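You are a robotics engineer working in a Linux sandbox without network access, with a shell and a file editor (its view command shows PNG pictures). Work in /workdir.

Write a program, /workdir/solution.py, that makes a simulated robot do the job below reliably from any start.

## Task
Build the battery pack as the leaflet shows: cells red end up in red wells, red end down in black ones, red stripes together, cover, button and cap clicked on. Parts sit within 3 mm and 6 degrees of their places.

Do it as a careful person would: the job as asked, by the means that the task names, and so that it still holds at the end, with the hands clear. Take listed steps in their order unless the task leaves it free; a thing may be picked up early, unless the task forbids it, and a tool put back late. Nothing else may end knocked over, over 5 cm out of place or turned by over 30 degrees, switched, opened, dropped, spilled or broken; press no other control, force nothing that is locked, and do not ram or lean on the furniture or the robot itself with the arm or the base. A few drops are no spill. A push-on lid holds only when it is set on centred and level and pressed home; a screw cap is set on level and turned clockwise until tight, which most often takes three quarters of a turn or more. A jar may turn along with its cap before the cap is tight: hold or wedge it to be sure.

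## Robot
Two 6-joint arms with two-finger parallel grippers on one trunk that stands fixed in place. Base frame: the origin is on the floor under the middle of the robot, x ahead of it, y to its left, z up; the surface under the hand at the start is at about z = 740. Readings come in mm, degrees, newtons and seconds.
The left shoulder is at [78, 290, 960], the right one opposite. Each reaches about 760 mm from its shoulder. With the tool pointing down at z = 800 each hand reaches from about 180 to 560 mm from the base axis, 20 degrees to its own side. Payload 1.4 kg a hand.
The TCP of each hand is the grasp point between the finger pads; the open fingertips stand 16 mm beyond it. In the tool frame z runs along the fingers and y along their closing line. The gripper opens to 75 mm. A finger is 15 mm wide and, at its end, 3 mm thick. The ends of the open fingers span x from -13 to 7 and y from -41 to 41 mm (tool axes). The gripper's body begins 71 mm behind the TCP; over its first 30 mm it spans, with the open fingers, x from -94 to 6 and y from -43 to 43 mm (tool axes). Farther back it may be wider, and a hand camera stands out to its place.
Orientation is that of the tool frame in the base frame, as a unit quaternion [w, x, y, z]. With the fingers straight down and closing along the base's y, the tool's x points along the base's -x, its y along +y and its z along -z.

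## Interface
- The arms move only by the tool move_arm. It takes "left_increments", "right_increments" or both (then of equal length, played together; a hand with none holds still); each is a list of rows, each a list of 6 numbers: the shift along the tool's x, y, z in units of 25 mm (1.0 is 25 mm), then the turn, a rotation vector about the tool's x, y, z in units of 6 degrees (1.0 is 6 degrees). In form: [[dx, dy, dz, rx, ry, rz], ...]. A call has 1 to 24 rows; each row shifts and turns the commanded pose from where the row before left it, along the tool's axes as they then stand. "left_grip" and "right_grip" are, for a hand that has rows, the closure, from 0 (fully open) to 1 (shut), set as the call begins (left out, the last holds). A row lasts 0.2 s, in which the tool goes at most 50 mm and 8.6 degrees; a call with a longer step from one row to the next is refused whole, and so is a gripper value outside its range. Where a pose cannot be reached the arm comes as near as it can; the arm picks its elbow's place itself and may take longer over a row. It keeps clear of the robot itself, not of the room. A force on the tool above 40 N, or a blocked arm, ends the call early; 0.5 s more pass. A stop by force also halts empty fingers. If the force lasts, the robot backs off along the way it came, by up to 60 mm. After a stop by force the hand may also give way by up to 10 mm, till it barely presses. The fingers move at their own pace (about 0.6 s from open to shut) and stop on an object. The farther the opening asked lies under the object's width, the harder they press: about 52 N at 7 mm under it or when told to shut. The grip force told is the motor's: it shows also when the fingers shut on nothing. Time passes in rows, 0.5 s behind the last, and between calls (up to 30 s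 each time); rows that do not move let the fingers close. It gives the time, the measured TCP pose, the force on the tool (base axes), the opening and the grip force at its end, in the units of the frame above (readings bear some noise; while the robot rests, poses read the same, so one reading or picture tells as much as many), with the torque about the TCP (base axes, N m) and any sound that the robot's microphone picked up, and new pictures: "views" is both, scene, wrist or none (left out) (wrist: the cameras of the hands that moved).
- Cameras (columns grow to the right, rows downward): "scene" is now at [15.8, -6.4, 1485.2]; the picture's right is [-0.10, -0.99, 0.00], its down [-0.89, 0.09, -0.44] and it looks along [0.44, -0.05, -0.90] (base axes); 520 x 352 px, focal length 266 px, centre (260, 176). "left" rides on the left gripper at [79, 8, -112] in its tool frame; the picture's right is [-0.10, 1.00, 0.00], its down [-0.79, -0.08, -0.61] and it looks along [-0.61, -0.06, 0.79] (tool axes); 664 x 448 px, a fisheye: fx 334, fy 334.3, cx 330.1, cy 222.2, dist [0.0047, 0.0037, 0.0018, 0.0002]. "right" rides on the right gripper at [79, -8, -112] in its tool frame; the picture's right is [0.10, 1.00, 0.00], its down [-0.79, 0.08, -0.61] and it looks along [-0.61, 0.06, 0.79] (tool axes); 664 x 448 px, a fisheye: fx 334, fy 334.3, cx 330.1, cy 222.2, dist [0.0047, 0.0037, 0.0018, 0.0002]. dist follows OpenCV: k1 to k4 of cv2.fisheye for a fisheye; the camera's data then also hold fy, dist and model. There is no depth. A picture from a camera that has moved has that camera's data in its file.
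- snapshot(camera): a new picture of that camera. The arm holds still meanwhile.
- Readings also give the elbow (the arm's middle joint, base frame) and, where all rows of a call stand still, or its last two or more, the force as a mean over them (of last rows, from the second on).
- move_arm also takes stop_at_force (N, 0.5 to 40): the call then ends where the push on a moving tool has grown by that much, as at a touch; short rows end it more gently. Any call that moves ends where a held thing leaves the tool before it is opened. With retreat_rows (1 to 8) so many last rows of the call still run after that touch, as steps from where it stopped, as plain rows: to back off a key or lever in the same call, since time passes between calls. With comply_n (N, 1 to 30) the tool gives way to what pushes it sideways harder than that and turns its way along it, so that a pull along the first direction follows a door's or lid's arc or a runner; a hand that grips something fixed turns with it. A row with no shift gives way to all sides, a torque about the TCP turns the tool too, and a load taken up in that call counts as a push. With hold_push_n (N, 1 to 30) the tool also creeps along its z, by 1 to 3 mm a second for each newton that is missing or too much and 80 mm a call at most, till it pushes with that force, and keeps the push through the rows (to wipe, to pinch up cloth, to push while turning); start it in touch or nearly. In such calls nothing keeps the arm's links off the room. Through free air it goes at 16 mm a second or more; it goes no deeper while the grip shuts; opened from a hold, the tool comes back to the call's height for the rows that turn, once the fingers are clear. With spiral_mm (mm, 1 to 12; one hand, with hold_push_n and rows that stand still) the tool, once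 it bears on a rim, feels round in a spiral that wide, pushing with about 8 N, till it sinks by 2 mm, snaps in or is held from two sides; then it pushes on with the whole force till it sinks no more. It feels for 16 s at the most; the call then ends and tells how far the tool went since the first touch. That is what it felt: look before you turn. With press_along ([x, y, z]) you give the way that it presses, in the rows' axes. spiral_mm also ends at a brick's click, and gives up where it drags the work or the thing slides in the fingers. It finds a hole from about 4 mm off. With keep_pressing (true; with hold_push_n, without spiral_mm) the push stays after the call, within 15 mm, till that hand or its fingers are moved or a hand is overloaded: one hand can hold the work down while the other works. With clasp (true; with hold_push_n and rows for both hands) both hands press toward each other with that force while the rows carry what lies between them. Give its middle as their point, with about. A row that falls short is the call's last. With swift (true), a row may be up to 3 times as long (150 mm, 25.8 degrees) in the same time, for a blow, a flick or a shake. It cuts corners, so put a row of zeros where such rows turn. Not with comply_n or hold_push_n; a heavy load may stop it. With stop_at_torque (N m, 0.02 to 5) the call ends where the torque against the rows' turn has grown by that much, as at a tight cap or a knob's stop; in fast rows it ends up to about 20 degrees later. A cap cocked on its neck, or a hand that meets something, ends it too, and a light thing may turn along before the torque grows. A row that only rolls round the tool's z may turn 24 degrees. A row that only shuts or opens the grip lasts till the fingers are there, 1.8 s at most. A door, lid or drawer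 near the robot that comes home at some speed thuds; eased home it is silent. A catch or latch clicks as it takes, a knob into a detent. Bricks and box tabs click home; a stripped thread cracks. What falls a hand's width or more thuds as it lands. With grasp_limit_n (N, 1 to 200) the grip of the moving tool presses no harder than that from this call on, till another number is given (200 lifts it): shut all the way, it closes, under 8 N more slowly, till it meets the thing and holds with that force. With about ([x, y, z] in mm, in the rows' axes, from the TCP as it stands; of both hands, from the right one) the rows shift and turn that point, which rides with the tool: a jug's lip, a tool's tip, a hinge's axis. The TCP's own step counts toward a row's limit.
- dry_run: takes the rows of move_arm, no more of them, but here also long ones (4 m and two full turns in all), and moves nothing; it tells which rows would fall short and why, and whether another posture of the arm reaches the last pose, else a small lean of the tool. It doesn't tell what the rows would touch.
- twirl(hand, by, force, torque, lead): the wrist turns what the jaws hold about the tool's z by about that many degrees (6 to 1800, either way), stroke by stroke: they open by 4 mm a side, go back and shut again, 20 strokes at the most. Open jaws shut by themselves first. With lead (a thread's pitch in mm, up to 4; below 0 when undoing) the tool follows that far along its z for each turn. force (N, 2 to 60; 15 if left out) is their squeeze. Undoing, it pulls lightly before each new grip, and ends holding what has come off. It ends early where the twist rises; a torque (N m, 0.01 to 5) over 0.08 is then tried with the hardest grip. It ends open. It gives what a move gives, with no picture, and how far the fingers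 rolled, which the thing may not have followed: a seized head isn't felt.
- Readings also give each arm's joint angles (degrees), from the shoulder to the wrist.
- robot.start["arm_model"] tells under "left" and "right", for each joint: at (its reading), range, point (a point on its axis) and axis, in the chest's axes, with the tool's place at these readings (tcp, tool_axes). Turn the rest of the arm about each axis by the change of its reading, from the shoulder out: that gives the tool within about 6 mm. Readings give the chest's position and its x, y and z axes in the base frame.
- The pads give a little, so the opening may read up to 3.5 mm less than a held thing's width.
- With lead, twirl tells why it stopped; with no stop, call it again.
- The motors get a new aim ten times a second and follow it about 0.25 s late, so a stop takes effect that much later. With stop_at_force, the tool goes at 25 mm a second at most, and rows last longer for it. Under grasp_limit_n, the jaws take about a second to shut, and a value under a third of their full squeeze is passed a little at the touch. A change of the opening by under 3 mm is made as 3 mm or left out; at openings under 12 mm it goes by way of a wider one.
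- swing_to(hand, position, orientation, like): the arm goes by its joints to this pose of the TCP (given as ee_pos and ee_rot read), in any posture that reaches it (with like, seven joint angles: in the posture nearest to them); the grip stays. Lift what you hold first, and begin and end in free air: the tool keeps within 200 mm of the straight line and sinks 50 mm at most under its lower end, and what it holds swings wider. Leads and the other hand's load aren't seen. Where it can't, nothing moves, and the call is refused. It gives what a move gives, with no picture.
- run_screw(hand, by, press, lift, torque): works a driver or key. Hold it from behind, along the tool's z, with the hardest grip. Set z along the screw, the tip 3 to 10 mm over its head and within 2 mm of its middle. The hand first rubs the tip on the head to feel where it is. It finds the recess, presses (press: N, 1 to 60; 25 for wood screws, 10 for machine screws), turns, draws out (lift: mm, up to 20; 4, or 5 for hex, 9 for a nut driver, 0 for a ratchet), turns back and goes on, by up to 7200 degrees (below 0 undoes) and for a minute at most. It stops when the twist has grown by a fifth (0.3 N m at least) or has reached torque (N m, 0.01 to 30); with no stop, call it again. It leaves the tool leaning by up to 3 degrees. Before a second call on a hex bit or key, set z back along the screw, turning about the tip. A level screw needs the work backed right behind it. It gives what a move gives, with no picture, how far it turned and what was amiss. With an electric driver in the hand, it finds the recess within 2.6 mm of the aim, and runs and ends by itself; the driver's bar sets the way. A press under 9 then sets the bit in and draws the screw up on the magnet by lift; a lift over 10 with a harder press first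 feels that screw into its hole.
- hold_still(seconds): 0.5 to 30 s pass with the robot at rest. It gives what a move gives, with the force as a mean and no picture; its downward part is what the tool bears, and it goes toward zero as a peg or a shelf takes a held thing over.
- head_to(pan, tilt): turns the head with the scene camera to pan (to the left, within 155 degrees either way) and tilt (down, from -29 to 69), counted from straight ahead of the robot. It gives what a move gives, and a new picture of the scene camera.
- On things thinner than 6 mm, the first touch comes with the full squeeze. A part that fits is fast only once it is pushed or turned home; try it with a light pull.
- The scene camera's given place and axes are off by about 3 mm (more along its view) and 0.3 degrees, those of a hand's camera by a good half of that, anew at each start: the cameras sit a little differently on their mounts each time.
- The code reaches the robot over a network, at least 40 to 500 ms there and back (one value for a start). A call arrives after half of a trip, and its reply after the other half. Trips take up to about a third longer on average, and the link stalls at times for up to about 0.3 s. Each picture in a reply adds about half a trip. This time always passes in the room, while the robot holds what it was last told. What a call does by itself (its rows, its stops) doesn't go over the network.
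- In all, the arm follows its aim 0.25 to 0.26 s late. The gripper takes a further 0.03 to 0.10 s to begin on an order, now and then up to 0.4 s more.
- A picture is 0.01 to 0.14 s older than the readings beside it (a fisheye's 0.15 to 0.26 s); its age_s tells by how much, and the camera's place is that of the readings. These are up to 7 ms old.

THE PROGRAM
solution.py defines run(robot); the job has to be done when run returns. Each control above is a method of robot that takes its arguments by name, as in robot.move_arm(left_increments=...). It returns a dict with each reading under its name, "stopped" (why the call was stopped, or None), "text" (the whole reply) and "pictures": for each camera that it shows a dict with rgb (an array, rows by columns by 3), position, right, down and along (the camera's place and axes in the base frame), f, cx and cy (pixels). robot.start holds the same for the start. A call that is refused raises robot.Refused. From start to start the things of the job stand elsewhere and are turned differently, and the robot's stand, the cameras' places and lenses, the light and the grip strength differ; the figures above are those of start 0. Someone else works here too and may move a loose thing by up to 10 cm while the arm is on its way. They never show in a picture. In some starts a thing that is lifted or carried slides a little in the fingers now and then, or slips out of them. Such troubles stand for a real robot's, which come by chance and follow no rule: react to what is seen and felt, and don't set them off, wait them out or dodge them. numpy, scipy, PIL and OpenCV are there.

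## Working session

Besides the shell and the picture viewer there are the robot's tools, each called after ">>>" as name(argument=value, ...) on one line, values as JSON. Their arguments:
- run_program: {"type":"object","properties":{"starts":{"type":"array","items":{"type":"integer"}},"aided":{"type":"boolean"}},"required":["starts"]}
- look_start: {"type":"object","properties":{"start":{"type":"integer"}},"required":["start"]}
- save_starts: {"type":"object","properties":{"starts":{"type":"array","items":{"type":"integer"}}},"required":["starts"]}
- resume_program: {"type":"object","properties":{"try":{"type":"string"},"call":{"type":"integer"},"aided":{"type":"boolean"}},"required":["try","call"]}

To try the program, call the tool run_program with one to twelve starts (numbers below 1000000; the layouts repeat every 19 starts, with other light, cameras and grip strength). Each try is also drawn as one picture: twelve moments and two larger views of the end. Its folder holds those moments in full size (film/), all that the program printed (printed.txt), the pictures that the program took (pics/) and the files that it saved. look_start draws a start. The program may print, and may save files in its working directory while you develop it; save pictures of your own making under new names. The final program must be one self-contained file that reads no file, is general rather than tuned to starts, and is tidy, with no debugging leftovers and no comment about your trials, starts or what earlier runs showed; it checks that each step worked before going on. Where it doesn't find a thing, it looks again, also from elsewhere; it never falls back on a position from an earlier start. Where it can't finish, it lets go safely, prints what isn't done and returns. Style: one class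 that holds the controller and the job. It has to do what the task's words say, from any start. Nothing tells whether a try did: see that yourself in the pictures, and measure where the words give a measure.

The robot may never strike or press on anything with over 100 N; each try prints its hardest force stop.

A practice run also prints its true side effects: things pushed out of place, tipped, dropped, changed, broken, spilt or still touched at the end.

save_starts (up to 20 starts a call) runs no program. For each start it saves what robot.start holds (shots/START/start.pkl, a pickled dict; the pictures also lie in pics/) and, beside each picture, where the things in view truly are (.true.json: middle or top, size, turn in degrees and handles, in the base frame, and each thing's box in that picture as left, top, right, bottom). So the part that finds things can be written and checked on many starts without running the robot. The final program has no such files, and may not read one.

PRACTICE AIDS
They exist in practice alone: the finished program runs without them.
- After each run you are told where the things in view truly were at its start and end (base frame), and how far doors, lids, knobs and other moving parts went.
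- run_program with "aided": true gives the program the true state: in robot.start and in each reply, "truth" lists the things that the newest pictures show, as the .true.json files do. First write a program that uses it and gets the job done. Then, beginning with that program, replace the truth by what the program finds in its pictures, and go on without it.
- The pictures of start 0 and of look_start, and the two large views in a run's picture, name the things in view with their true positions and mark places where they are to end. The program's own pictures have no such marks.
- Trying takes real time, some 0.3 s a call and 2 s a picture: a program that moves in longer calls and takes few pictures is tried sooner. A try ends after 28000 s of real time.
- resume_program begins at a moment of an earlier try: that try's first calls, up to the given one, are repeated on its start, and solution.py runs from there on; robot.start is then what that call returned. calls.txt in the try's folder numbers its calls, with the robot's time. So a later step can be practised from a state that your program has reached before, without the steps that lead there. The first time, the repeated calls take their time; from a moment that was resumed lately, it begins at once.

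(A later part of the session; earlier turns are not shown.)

View /workdir/v/a.png

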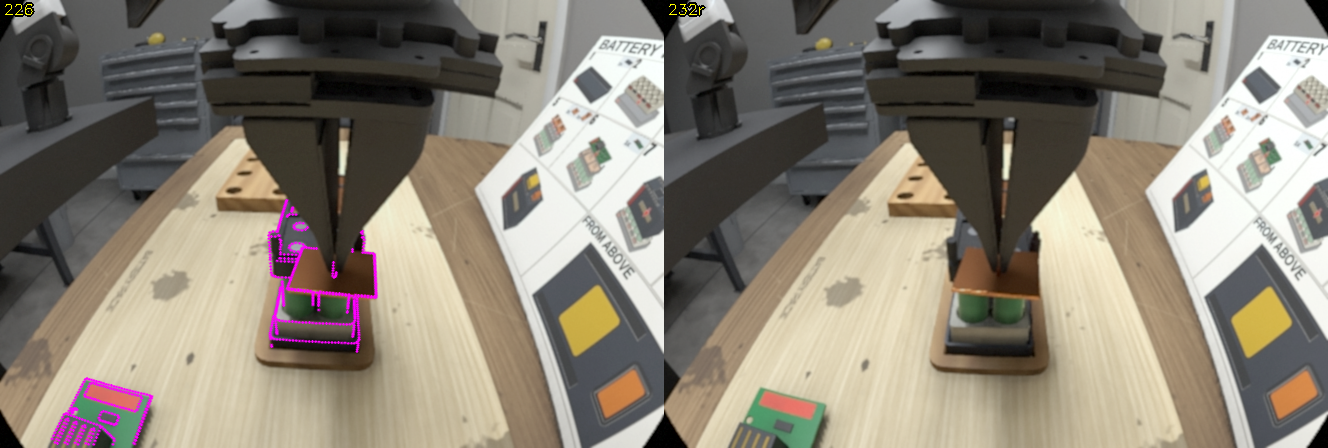

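```bash
cd /workdir && wc -l src/*.py dev/*.py && cat build.sh
```

```text
    97 src/a_geom.py
   125 src/b_solid.py
    84 src/c_parts.py
   205 src/d_vision.py
   106 src/e_arm.py
   253 src/f_find.py
   149 src/g_paths.py
   290 src/h_plan.py
   309 src/k_robot.py
   247 src/l_job.py
    27 dev/dither.py
     7 dev/first.py
     5 dev/full.py
   104 dev/log.py
    36 dev/snap.py
    17 dev/survey.py
  2061 total
#!/bin/bash
# usage: build.sh [dev files...]  -> solution.py
cd /workdir; cat src/*.py "$@" > solution.py; python -m py_compile solution.py && wc -l solution.py
```

```bash
cd /workdir && cat src/k_robot.py
```

```text
# ---------------------------------------------------------------- the controller

UNMODELLED = spread(0.6, 0.6, 0.6, 0.2, 0.2, 0.2)
PARKED = np.array([-25.0, -22, 122, 78, 90, -25])
PADS = (0, 0, TIP - 4)  # where the fingers bear on a part
SPIRAL = np.vstack([apply(turn("z", 60 * np.arange(22)), (1, 0, 0)) * np.linspace(0.6, 2.8, 22)[:, None], np.zeros((2, 3))])
OFFSETS = apply(turn("z", [0, 0, 0, 120, 240, 60, 180, 300]), (1, 0, 0)) * np.c_[[0, 0, 1.3, 1.3, 1.3, 2.3, 2.3, 2.3]]


class Setback(Exception):
    """A step has failed; it may be tried in another way."""


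class Stuck(Exception):
    """The job cannot go on."""


class PackBuilder:
    def __init__(self, robot):
        self.robot, self.reading = robot, robot.start
        self.arms = {hand: Record(command=self.read_pose(hand), droop=np.zeros(6), friction=FRICTION, parked=False, held=None,
                                  calibration=UNCALIBRATED, cov=np.diag(CALIBRATION_SIGMA ** 2), sightings=[], nudge=np.eye(4),
                                  mount=inv(self.read_pose(hand)) @ make_view(robot.start["pictures"][hand]).pose,
                                  gain=np.ones(3, np.float32))
                     for hand in HANDS}
        self.bench, self.fixtures, self.furniture, self.pack, self.loose = None, None, [], [], []
        self.attempt, self.barred = None, []  # the hand and tool pose that are being tried, and those that have failed
        self.focus = None  # where a missing part is sought first
        self.clicked = False

    # ------------------------------------------------------------ readings

    def order(self, control, **arguments):
        """Calls one of the robot's controls, keeps its readings and listens for a click."""
        reply = getattr(self.robot, control)(**arguments)
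        self.clicked |= any(sound in str(reply.get("heard")) for sound in ("snap", "click"))
        self.reading = reply if "clock" in reply else self.reading
        return reply

    def read_pose(self, hand):
        w, *vector = self.reading[hand + "_ee_rot"]
        return pose(self.reading[hand + "_ee_pos"], Rotation.from_quat([*vector, w]).as_matrix())

    def joints(self, hand):
        return joints_for(hand, self.read_pose(hand))

    def opening(self, hand):
        return max(0.0, self.reading[hand + "_width"])

    def tool(self, hand):
        """The true pose of the tool."""
        return true_tool(hand, self.arms[hand].calibration, self.joints(hand)) @ self.arms[hand].nudge

    def joints_to(self, hand, tool):
        return readings_for(hand, self.arms[hand].calibration, tool @ inv(self.arms[hand].nudge))

    def things(self, *but):
        return [t for t in self.furniture + self.pack + self.loose if t not in but]

    def obstacles(self, *but):
        return self.things(*but) + [self.fixtures]

    # ------------------------------------------------------------ moving

    def play(self, commands, opening=None, look=False):
        """Sends joint angles, one set for each row, to one hand or both. Tells whether all rows ran."""
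        rows = {}
        for hand, joints in commands.items():
            last, rows[hand] = self.arms[hand].command, []
            for T in tool_at(hand, joints):
                for step in line_between(last, T, 48, 8.3):
                    rows[hand].append((twist_between(np.eye(4), inv(last) @ step) / np.repeat([25, 6], 3), step))
                    last = step
        count = max(map(len, rows.values())) + 2 * look
        for first in range(0, count, 24):
            arguments = {"views": "wrist" if look and first + 24 >= count else "none"}
            for hand, all_rows in rows.items():
                some = (all_rows + [(np.zeros(6), all_rows[-1][1])] * count)[first:min(first + 24, count)]
                arguments[hand + "_increments"] = [row.round(6).tolist() for row, _ in some]
                self.arms[hand].command = some[-1][1]
                if opening is not None:
                    arguments[hand + "_grip"] = float(np.clip(1 - opening / 75, 0, 1))
            if self.order("move_arm", **arguments)["stopped"]:
                for hand in commands:
                    self.focus = self.tool(hand)[:3, 3]
                    self.anchor(hand)
                return False
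        return True

    def anchor(self, hand):
        """Makes the arm's present pose its commanded one."""
        self.arms[hand].command = self.read_pose(hand)
        try:
            self.order("swing_to", hand=hand, position=self.reading[hand + "_ee_pos"],
                       orientation=self.reading[hand + "_ee_rot"], like=self.reading[hand + "_joint angles"])
        except self.robot.Refused:
            pass

    def follow(self, hand, joints, opening=None, look=False):
        """Leads the joints through the given angles, each ahead of its droop and friction, and learns both."""
        arm = self.arms[hand]
        leads = [np.clip((joints_for(hand, arm.command) - arm.droop - self.joints(hand)) / arm.friction, -1, 1)]
        for change in np.diff(np.vstack([self.joints(hand), joints]), axis=0):
            leads.append(np.clip(leads[-1] + change / 0.08, -1, 1))
        arm.parked = False
        done = self.play({hand: joints + arm.droop + arm.friction * leads[1:]}, opening, look)
        miss, error = self.read_pose(hand)[:3, 3] - tool_at(hand, joints[-1])[:3, 3], joints[-1] - self.joints(hand)
        if done and length(miss) < 7 and miss[2] < 2.5:
            arm.droop = np.clip(arm.droop + 0.12 * error, -0.8, 0.8)
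            arm.friction = np.clip(arm.friction + 0.05 * error * leads[-1], 0.4 * FRICTION, 2 * FRICTION)
        return done

    def glide(self, hand, *tools, step=8, opening=None, look=False):
        """Moves the tool in straight lines through the given poses."""
        poses = [line_between(a, b, step, step / 2) for a, b in zip((self.tool(hand), *tools), tools)]
        return self.follow(hand, self.joints_to(hand, np.vstack(poses)), opening, look)

    def push(self, hand, forces, tool=None):
        """Bears on what the fingers touch with one force for each row, by commanding the soft joints beyond it."""
        q = self.joints(hand) if tool is None else self.joints_to(hand, tool)
        frames = joint_frames(hand, q)
        beyond = np.degrees(torques(hand, frames, apply(frames[-1], PADS), forces) / STIFFNESS)
        self.play({hand: q + self.arms[hand].droop + beyond})

    def set_jaws(self, hand, opening):
        self.play({hand: joints_for(hand, self.arms[hand].command)[None]}, opening)

    def travel(self, hand, joints, opening=None, look=False):
        """Goes through free air to the given joint angles, with the other arm out of the way. An empty hand keeps high."""
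        arm, other = self.arms[hand], HANDS[hand == "left"]
        if not self.arms[other].parked and joints is not PARKED:
            self.park(other)
        width = max(self.opening(hand), opening or 0)
        cloud = np.vstack([hand_cloud(width), *([part_cloud(arm.held.model, arm.held.in_tool)] if arm.held else [])])
        lowest = self.bench.pose[2, 3] + (0 if arm.held else 95)
        for _ in range(3):
            path = find_path(hand, arm.calibration, self.joints(hand), joints, cloud, width, self.obstacles(), lowest)
            if self.follow(hand, paced(path), opening, look):
                if length(tool_at(hand, joints)[:3, 3] - self.read_pose(hand)[:3, 3]) < 12:
                    return True
                self.anchor(hand)
            if arm.held:
                self.look(hand)
        return False

    def go_to(self, hand, tool, opening=None):
        """Travels to a tool pose and looks."""
        if not self.travel(hand, self.joints_to(hand, tool), opening, look=True):
            raise Setback("the arm did not get there")
        return self.look(hand)

    def park(self, hand):
        self.travel(hand, PARKED)
        self.arms[hand].parked = True

    # ------------------------------------------------------------ looking

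    def picture(self, hand):
        pictures = self.reading["pictures"]
        return pictures.pop(hand) if hand in pictures else self.order("snapshot", camera=hand)["pictures"][hand]

    def find_mount(self, hand, picture):
        """The fingers in the picture tell how the camera sits on the hand."""
        arm, (*fingers, palm) = self.arms[hand], hand_things(np.eye(4), self.opening(hand))
        cov = spread(0.9, 0.9, 3, 0.03, 0.03, 0.03, axes=arm.mount)
        fit = fit_camera(make_view(picture, arm.mount), fingers, [palm], cov, reaches=(10, 6, 3))
        arm.mount = fit.pose if fit.support > 0.5 else arm.mount

    def look(self, hand):
        """A picture of the hand's camera. It tells the camera's true pose, and how a part lies in the fingers."""
        arm, q = self.arms[hand], self.joints(hand)
        self.feel_grip(hand)
        view = make_view(self.picture(hand), self.tool(hand) @ arm.mount)
        view.blockers, view.gain = hand_things(self.tool(hand), self.opening(hand)), arm.gain
        if arm.held:
            self.see_grip(hand, view)
        view = from_elsewhere(view, true_tool(hand, arm.calibration, q) @ arm.mount)
        motion = camera_motion(hand, arm.calibration, q, arm.mount)
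        marks, strain = [self.bench, *self.pack], length(arm.command[:3, 3] - self.read_pose(hand)[:3, 3])
        unmodelled = UNMODELLED * max(1, strain / 6) ** 2
        fit = find_camera(view, marks, self.things(*marks), motion @ arm.cov @ motion.T + unmodelled)
        if fit.support > 0.55 and fit.count > 30:
            weight = np.linalg.inv(np.linalg.inv(fit.information + 1e-6 * np.eye(6)) + unmodelled)
            arm.sightings.append(Record(q=q, camera=fit.pose, weight=weight))
            arm.calibration, arm.cov = calibrate(hand, arm.calibration, arm.sightings, arm.mount)
            view = from_elsewhere(view, fit.pose)
        arm.nudge = inv(true_tool(hand, arm.calibration, q)) @ view.pose @ inv(arm.mount)
        balance(view, self.things())
        arm.gain = view.gain
        return view

    def feel_grip(self, hand):
        """The jaws close further when a part slips out."""
        held = self.arms[hand].held
        if held and self.opening(hand) < held.grasp.width - 4.5:
            self.arms[hand].held = None
            raise Setback(f"the {held.model.name} slipped out")

    def see_grip(self, hand, view):
        """Measures the held part's pose in the fingers: near to how it was gripped, unless the picture clearly says otherwise."""
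        held, tool, others = self.arms[hand].held, self.tool(hand), self.things()
        lever = apply(tool @ held.in_tool, held.model.middle) - apply(tool, PADS)
        fit, slid = None, False
        for start, scale in ((held.gripped, 0.6), (held.in_tool, 1.5), (held.in_tool, 4)):
            cov = spread(scale, 0.3 * scale, 0.8 * scale, 0.6 * scale, 2.2 * scale, 0.6 * scale, axes=tool, lever=lever)
            trial = fit_things([thing(held.model, tool @ start)], [view], others, cov, True, (4, 3, 2))
            if fit is None or trial.support > fit.support + 0.07:
                fit, slid = trial, fit is not None
            if fit.support > 0.72:
                break
        if held.grasp.width < 4.5 and fit.support < 0.6 and presence(thing(held.model, fit.pose), view, others) < 0.4:
            self.arms[hand].held = None
            raise Setback(f"the {held.model.name} is not in the fingers")
        if fit.support > 0.45:
            held.in_tool = moved(held.in_tool, twist_between(held.in_tool, inv(tool) @ fit.pose) * (1 if slid else 0.6))
            held.gripped = held.in_tool if slid else held.gripped
        view.blockers.append(thing(held.model, tool @ held.in_tool))

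    def refit(self, part, views, cov):
        """Measures a part's pose anew. Tells whether the pictures show it there; None if it is hidden."""
        others = self.things(part)
        fit = fit_things([part], views, others, cov, True, (4, 3, 2))
        shares = [share for share in (presence(thing(part.model, fit.pose), view, others) for view in views) if share >= 0]
        share = np.mean(shares or 0.6)
        if fit.count < 25 and not shares:
            return None
        shown = bool(fit.support > (0.4 if share > 0.8 else 0.5 if share > 0.55 else 0.72))
        part.pose = fit.pose if shown else part.pose
        return shown

    def look_at(self, point, distance=300, hands=HANDS, unlike=()):
        """A picture of a point from where a hand gets easily, and not from where the given views were taken."""
        options = []
        for hand in hands:
            tools, cost = viewpoints(hand, self.arms[hand].mount, point, distance)
            q, eyes = self.joints_to(hand, tools), apply(tools, self.arms[hand].mount[:3, 3])
            cost = cost + np.maximum(0, -SIDE[hand] * point[1] / 40) + 2 * self.arms[hand].parked
            cost += 20 * (cast(self.furniture, point + 20 * UP, unit(eyes - point)).depth < distance)
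            for view in unlike:
                cost += 12 * np.exp(-(angle_between(eyes - point, view.pose[:3, 3] - point) / 20) ** 2)
            options += [(cost[k], hand, tools[k], q[k]) for k in np.flatnonzero((range_left(q) > 4) & (body_room(hand, q, 0) > 12))]
        for _, hand, tool, q in sorted(options, key=lambda option: option[0]):
            if clearance(tool, hand_cloud(0), self.obstacles()) > 25 and self.travel(hand, q, opening=0, look=True):
                return self.look(hand)
        return None

    # ------------------------------------------------------------ finding

    def find_furniture(self):
        """With both arms aside, the head camera finds the bench and the leaflet."""
        for hand in HANDS:
            self.find_mount(hand, self.reading["pictures"].pop(hand))
        self.play({hand: np.linspace(self.joints(hand), PARKED, 9)[1:] for hand in HANDS})
        for hand in HANDS:
            self.anchor(hand)
            self.arms[hand].parked = True
        for pan, tilt in ((0, 62), (15, 55), (-15, 55), (0, 68), (0, 45)):
            view = make_view(self.order("head_to", pan=pan, tilt=tilt)["pictures"]["scene"])
            fit = find_bench(view, 740 + BOARD_HEIGHT)
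            if fit.support > 0.6:
                break
        else:
            raise Stuck("the bench is not to be seen")
        self.bench, self.fixtures, self.focus = thing(BENCH, fit.pose), thing(FIXTURES, fit.pose), fit.pose[:3, 3]
        self.pack = [thing(TRAY, fit.pose, seat=TRAY_SEAT, way_round=np.eye(4))]
        self.furniture = [self.bench, thing(LEAFLET, find_leaflet(view, fit.pose).pose), thing(TRUNK, np.eye(4)),
                          *(thing(shape, fit.pose) for shape in (GROUND, STAND, SURROUNDINGS))]

    def missing(self):
        """The models of the parts whose whereabouts are not known."""
        wanted = [seat.part for seat in SEATS]
        for t in self.pack[1:] + self.loose + [arm.held for arm in self.arms.values() if arm.held]:
            wanted.remove(t.model)
        return wanted

    def gone(self, views, within=330):
        """The loose parts that the views show to be no longer where they were."""
        def is_gone(part):
            near, others = [view for view in views if length(view.pose[:3, 3] - part.pose[:3, 3]) < within], self.things(part)
            shares = [share for share in (presence(part, view, others) for view in near) if share >= 0]
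            return np.mean(shares or 1) < 0.45 and fit_things([part], near, others, UNMODELLED).support < 0.55

        return [part for part in self.loose if is_gone(part)]

    def search(self, views):
        """Forgets the parts that are gone and looks in the views for the missing ones, the large ones first."""
        gone = self.gone(views, 450)
        self.loose = [part for part in self.loose if part not in gone]
        for group, any_rest in (((COVER, CIRCUIT), False), ((COVER, CIRCUIT, CRADLE, CELL), False),
                                (None, False), (None, False), (None, True)):
            wanted = [shape for shape in self.missing() if group is None or shape in group]
            self.loose += find_parts(wanted, views, self.things(), self.bench.pose, any_rest) if wanted else []

    def search_near(self, point):
        views = []
        while self.missing() and len(views) < 4:
            view = self.look_at(point * (1, 1, 0) + UP * self.bench.pose[2, 3], unlike=views)
            if view is None:
                break
            views.append(view)
            if len(views) > 1:
                self.search(views)

    def search_everywhere(self):
        """Pictures of the whole bench, each half by the hand on its side."""
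        spots = ((70, -70), (110, -170), (280, -170), (430, -130), (380, 50), (230, 60), (60, 60))
        views = [self.look_at(apply(self.bench.pose, (-SIDE[hand] * x, y, 0)), hands=[hand]) for hand in HANDS for x, y in spots]
        self.search([view for view in views if view])
```

```bash
cd /workdir && cat src/l_job.py
```

```text
    # ------------------------------------------------------------ taking and setting down

    def take(self, part, move):
        """Grasps a loose part and lifts it."""
        hand, grasp, part.pose = move.hand, move.grasp, move.taken
        met, _ = stages(grasp, part.pose, move.skew)
        self.attempt, self.focus = (hand, met), part.pose[:3, 3]
        view = self.go_to(hand, met @ shift(z=-BACK_OFF), move.opening)
        for back, cov in ((20, spread(1.5, 1.5, 0.5, 0.7, 0.7, 2)), (0, spread(0.7, 0.7, 0.3, 0.3, 0.3, 1))):
            gone = [part] * (self.refit(part, [view], cov) is False) + self.gone([view])
            if gone:
                self.loose = [t for t in self.loose if t not in gone]
                self.attempt, self.focus = self.attempt if part in gone else None, gone[0].pose[:3, 3]
                raise Setback(f"the {gone[0].model.name} is not where it was")
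            met, shut = stages(grasp, part.pose, move.skew)
            self.glide(hand, met @ shift(z=-back), step=6 + back / 4, look=back > 0)
            view = self.look(hand) if back else None
        miss = twist_between(np.eye(4), inv(met) @ self.tool(hand))
        if length(miss[:3]) < 6:
            self.set_jaws(hand, 0)
        self.loose.remove(part)
        if not -4.5 < self.opening(hand) - grasp.width < 2.5:
            self.set_jaws(hand, move.opening)
            self.glide(hand, met @ shift(z=-BACK_OFF), step=12)
            raise Setback(f"the jaws missed the {part.model.name}")
        miss = moved(np.eye(4), miss * (1, 0, 1, 0, 1, 0))
        in_tool = inv(grasp.held @ miss)
        self.arms[hand].held = Record(model=part.model, grasp=grasp, gripped=in_tool, in_tool=in_tool)
        self.glide(hand, shut @ miss, shift(z=move.lift) @ shut @ miss, look=True)
        self.look(hand)

    def let_go(self, hand, opening):
        """Eases off and opens the jaws."""
        self.arms[hand].held = None
        self.push(hand, np.zeros((1, 3)))
        self.set_jaws(hand, opening)

    def set_down(self, hand, left):
        """Sets the held part down on the board at a given pose."""
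        held = self.arms[hand].held
        met, shut = stages(held.grasp, left)
        rest = shut @ inv(held.grasp.held)
        self.attempt, self.focus = (hand, met), left[:3, 3]
        self.go_to(hand, shift(z=22) @ rest @ inv(held.in_tool))
        self.glide(hand, shift(z=-2.5) @ rest @ inv(held.in_tool), step=5)
        self.let_go(hand, held.grasp.opening)
        met = self.tool(hand) @ inv(shut) @ met
        self.glide(hand, met, met @ shift(z=-BACK_OFF), step=10, look=True)
        part = thing(held.model, left)
        self.loose.append(part)
        if self.refit(part, [self.look(hand)], spread(3, 3, 0.5, 1, 1, 4)) is False:
            self.loose.remove(part)
            raise Setback(f"the {part.model.name} did not stay as it was set down")

    def put_aside(self, hand):
        """Sets the held part down wherever there is room."""
        held = self.arms[hand].held
        spots = free_spots(self.bench.pose, self.obstacles(), np.hypot(*held.model.high[:2]))
        places, costs = resting_places(held.model, spots)
        tools = np.array([stages(held.grasp, place)[0] for place in places])
        costs = costs + barred_cost(hand, tools, self.barred)
        costs += posture_cost(hand, self.arms[hand].calibration, tools, held.grasp.opening, np.full(len(tools), LIFT))
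        for k in np.argsort(costs)[:np.isfinite(costs).sum()]:
            if np.isfinite(crowding_cost(tools[k, None], held.grasp.opening, self.obstacles(), 1.5)):
                return self.set_down(hand, places[k])
        raise Stuck(f"there is no room to set the {held.model.name} down")

    # ------------------------------------------------------------ putting parts into the pack

    def place_of(self, seat, view=None):
        """Where a seat is now; with a view, after a new measurement of what it sits on."""
        base = next(t for t in self.pack if t.model is seat.base)
        if view and self.refit(base, [view], spread(0.7, 0.7, 0.2, 0.1, 0.1, 0.5)):
            frame = base.pose @ inv(base.seat.place @ base.way_round)
            frame = shift(*frame[:2, 3], self.bench.pose[2, 3]) @ turn("z", heading(frame[:3, 0]))
            for t in self.pack:
                t.pose = frame @ t.seat.place @ t.way_round
        return self.pack[0].pose @ seat.place

    def height_over(self, hand, seat):
        """How far the held part's middle is above where it belongs."""
        carried = self.tool(hand) @ self.arms[hand].held.in_tool
        return (apply(carried, seat.part.middle) - apply(self.place_of(seat), seat.part.middle))[2]

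    def lower(self, hand, seat, aim):
        """Lowers the held part toward its seat in short stretches, as far as it goes. Tells whether it is down."""
        height = self.height_over(hand, seat)
        while True:
            goal = max(height - 16, seat.drop - 3)
            self.glide(hand, aim(height - 2), aim(goal), step=3, look=True)
            self.look(hand)
            height = self.height_over(hand, seat)
            if height > goal + 7 or goal <= seat.drop - 3:
                return height < seat.drop + min(0.55 * seat.rise, 3.5)

    def work_in(self, hand, seat, way_round):
        """Brings the held part down into its seat. Where it lands on the rim, it feels round, then aims anew."""
        held, offset = self.arms[hand].held, OFFSETS[0]

        def aim(height, aside=0.0):
            return pose(offset + height * UP + aside * self.pack[0].pose[:3, 0]) @ self.place_of(seat) @ way_round @ inv(held.in_tool)

        self.attempt = hand, aim(seat.drop)
        self.place_of(seat, self.go_to(hand, aim(seat.rise + HOVER, seat.aside)))
        for offset in OFFSETS:
            self.glide(hand, aim(seat.rise + 5, seat.aside), step=4, look=True)
            self.place_of(seat, self.look(hand))
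            if self.lower(hand, seat, aim):
                return
            height = self.height_over(hand, seat)
            self.push(hand, SPIRAL - 3 * UP, aim(height))
            if self.height_over(hand, seat) < min(height, seat.rise) - 1 and self.lower(hand, seat, aim):
                return
            self.glide(hand, aim(seat.rise + 10), step=8)
        raise Setback(f"the {seat.part.name} does not go in")

    def press_home(self, hand):
        """Bears down, harder each time, until the part clicks."""
        for most in (15, 24, 30):
            if not self.clicked:
                self.push(hand, -np.outer([*np.linspace(4, most, 5), most, most, most, most / 2, 2], UP))

    def press_on(self, part):
        """Presses a part home with shut fingertips."""
        yaw, lean = (a.ravel() for a in np.meshgrid(np.arange(0, 360, 30), (0, 15, 30, 45)))
        tools = part.pose @ pose(part.seat.press) @ turn("z", yaw) @ turn("y", -lean) @ POINTING_DOWN @ shift(3) @ FRONT_CORNER
        costs = np.array([posture_cost(hand, self.arms[hand].calibration, tools, 0, np.full(len(tools), LIFT))
                          + barred_cost(hand, tools, self.barred) + (lean / 20) ** 2 for hand in HANDS])
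        h, k = np.unravel_index(costs.argmin(), costs.shape)
        hand, tool = self.attempt = HANDS[h], tools[k]
        self.go_to(hand, shift(z=LIFT) @ tool, 0)
        self.glide(hand, shift(z=-1) @ tool, step=4)
        self.press_home(hand)
        self.glide(hand, shift(z=BACK_OFF) @ tool, step=10)

    def sits(self, part, view):
        """Whether a part is seen in its place. In doubt, a picture from elsewhere decides."""
        views, middle = [view], pose(part.model.middle)
        for slack, doubt in ((0.8, 1), (1, 2.5)):
            self.place_of(part.seat, view)
            shown = self.refit(part, views, spread(1, 1, 2, 1.5, 1.5, 1.5) * doubt ** 2)
            error = twist_between(self.place_of(part.seat) @ part.way_round @ middle, part.pose @ middle)
            if shown and max(length(error[:2]) / 2.5, abs(error[2]) / 2.5, length(error[3:5 + (part.model is not CELL)]) / 4.5) < slack:
                return True
            if slack < 1:
                view = self.look_at(apply(part.pose, part.model.middle), 220, unlike=views) or view
                views.append(view)
        if not shown:
            self.loose.remove(part)
        return False

    def insert(self, seat, move):
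        """Works the held part into its seat, lets go, and checks that it sits or has clicked on."""
        hand, held = move.hand, self.arms[move.hand].held
        way_round = inv(shift(z=seat.drop) @ self.place_of(seat)) @ move.left
        self.focus, self.clicked = move.left[:3, 3], False
        self.work_in(hand, seat, way_round)
        if seat.press and length(apply(inv(held.in_tool), PADS)[:2]) < 15:
            self.press_home(hand)
        self.let_go(hand, held.grasp.width + SNUG)
        self.glide(hand, self.tool(hand) @ shift(z=-BACK_OFF), step=10, look=True)
        part = thing(seat.part, self.place_of(seat) @ way_round, seat=seat, way_round=way_round)
        self.loose.append(part)
        view = self.look(hand)
        if not (seat.press and self.clicked or self.sits(part, view)):
            raise Setback(f"the {seat.part.name} does not sit in its place")
        if seat.press and not self.clicked:
            self.press_on(part)
        if seat.press and not self.clicked:
            raise Setback(f"the {seat.part.name} did not click")
        part.pose = self.place_of(seat) @ way_round
        self.loose.remove(part)
        self.pack.append(part)

    # ------------------------------------------------------------ the job

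    def plan(self, seat):
        """The part that is easiest to bring to a seat, with its moves. One that lies loose on the pack comes first."""
        goal = Record(pose=shift(z=seat.drop) @ self.place_of(seat), rise=seat.rise - seat.drop)
        parts = [t for t in self.loose if t.model is seat.part]
        on_pack = [t for t in parts if (abs(apply(inv(self.pack[0].pose) @ t.pose, t.model.middle)) < TRAY.high + (5, 5, 200)).all()]
        alike = [t for t in parts if t.pose[2, 2] * goal.pose[2, 2] > 0.5]
        calibrations = {hand: arm.calibration for hand, arm in self.arms.items()}
        for some, cramped in ((on_pack, True), (alike, False), (parts, False), (parts, True)):
            plans = [(part, plan_moves(part, goal, self.obstacles(part), self.bench.pose, calibrations, self.barred,
                                       max(LIFT, (seat.rise + 8) * (part in on_pack)), cramped)) for part in some]
            if any(moves for _, moves in plans):
                return min(((part, moves[0]) for part, moves in plans if moves), key=lambda plan: plan[1].cost)
        raise Setback(f"no {seat.part.name} can be taken")

    def recover(self):
        """Empties the hands and finds what is missing."""
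        for hand, arm in self.arms.items():
            if arm.held:
                self.put_aside(hand)
        self.search_near(self.focus)
        if self.missing():
            self.search_everywhere()

    def install(self, seat):
        """Brings a part to its seat, and tries in other ways after each setback."""
        troubled = False
        for _ in range(12):
            try:
                self.attempt = None
                if troubled:
                    self.recover()
                part, move = self.plan(seat)
                troubled = False
                self.take(part, move)
                if move.seats:
                    return self.insert(seat, move)
                self.set_down(move.hand, move.left)
            except Setback:
                troubled = True
                self.barred += [self.attempt] if self.attempt else []
        raise Stuck(f"the {seat.part.name} could not be put in its place")

    def withdraw(self):
        """Sets down whatever is held, and takes both arms aside."""
        for hand, arm in self.arms.items():
            for _ in range(3):
                try:
                    if arm.held:
                        self.put_aside(hand)
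                except (Setback, Stuck):
                    self.barred += [self.attempt] if self.attempt else []
            if arm.held:
                self.let_go(hand, arm.held.grasp.opening)
        for hand, arm in self.arms.items():
            if not arm.parked:
                self.park(hand)

    def build(self):
        try:
            self.find_furniture()
            self.search_everywhere()
            for seat in SEATS:
                self.install(seat)
        except Stuck as stuck:
            print(f"Stopped: {stuck}. Not in place:", ", ".join(seat.part.name for seat in SEATS[len(self.pack[1:]):]))
        finally:
            self.withdraw()


def run(robot):
    PackBuilder(robot).build()
```

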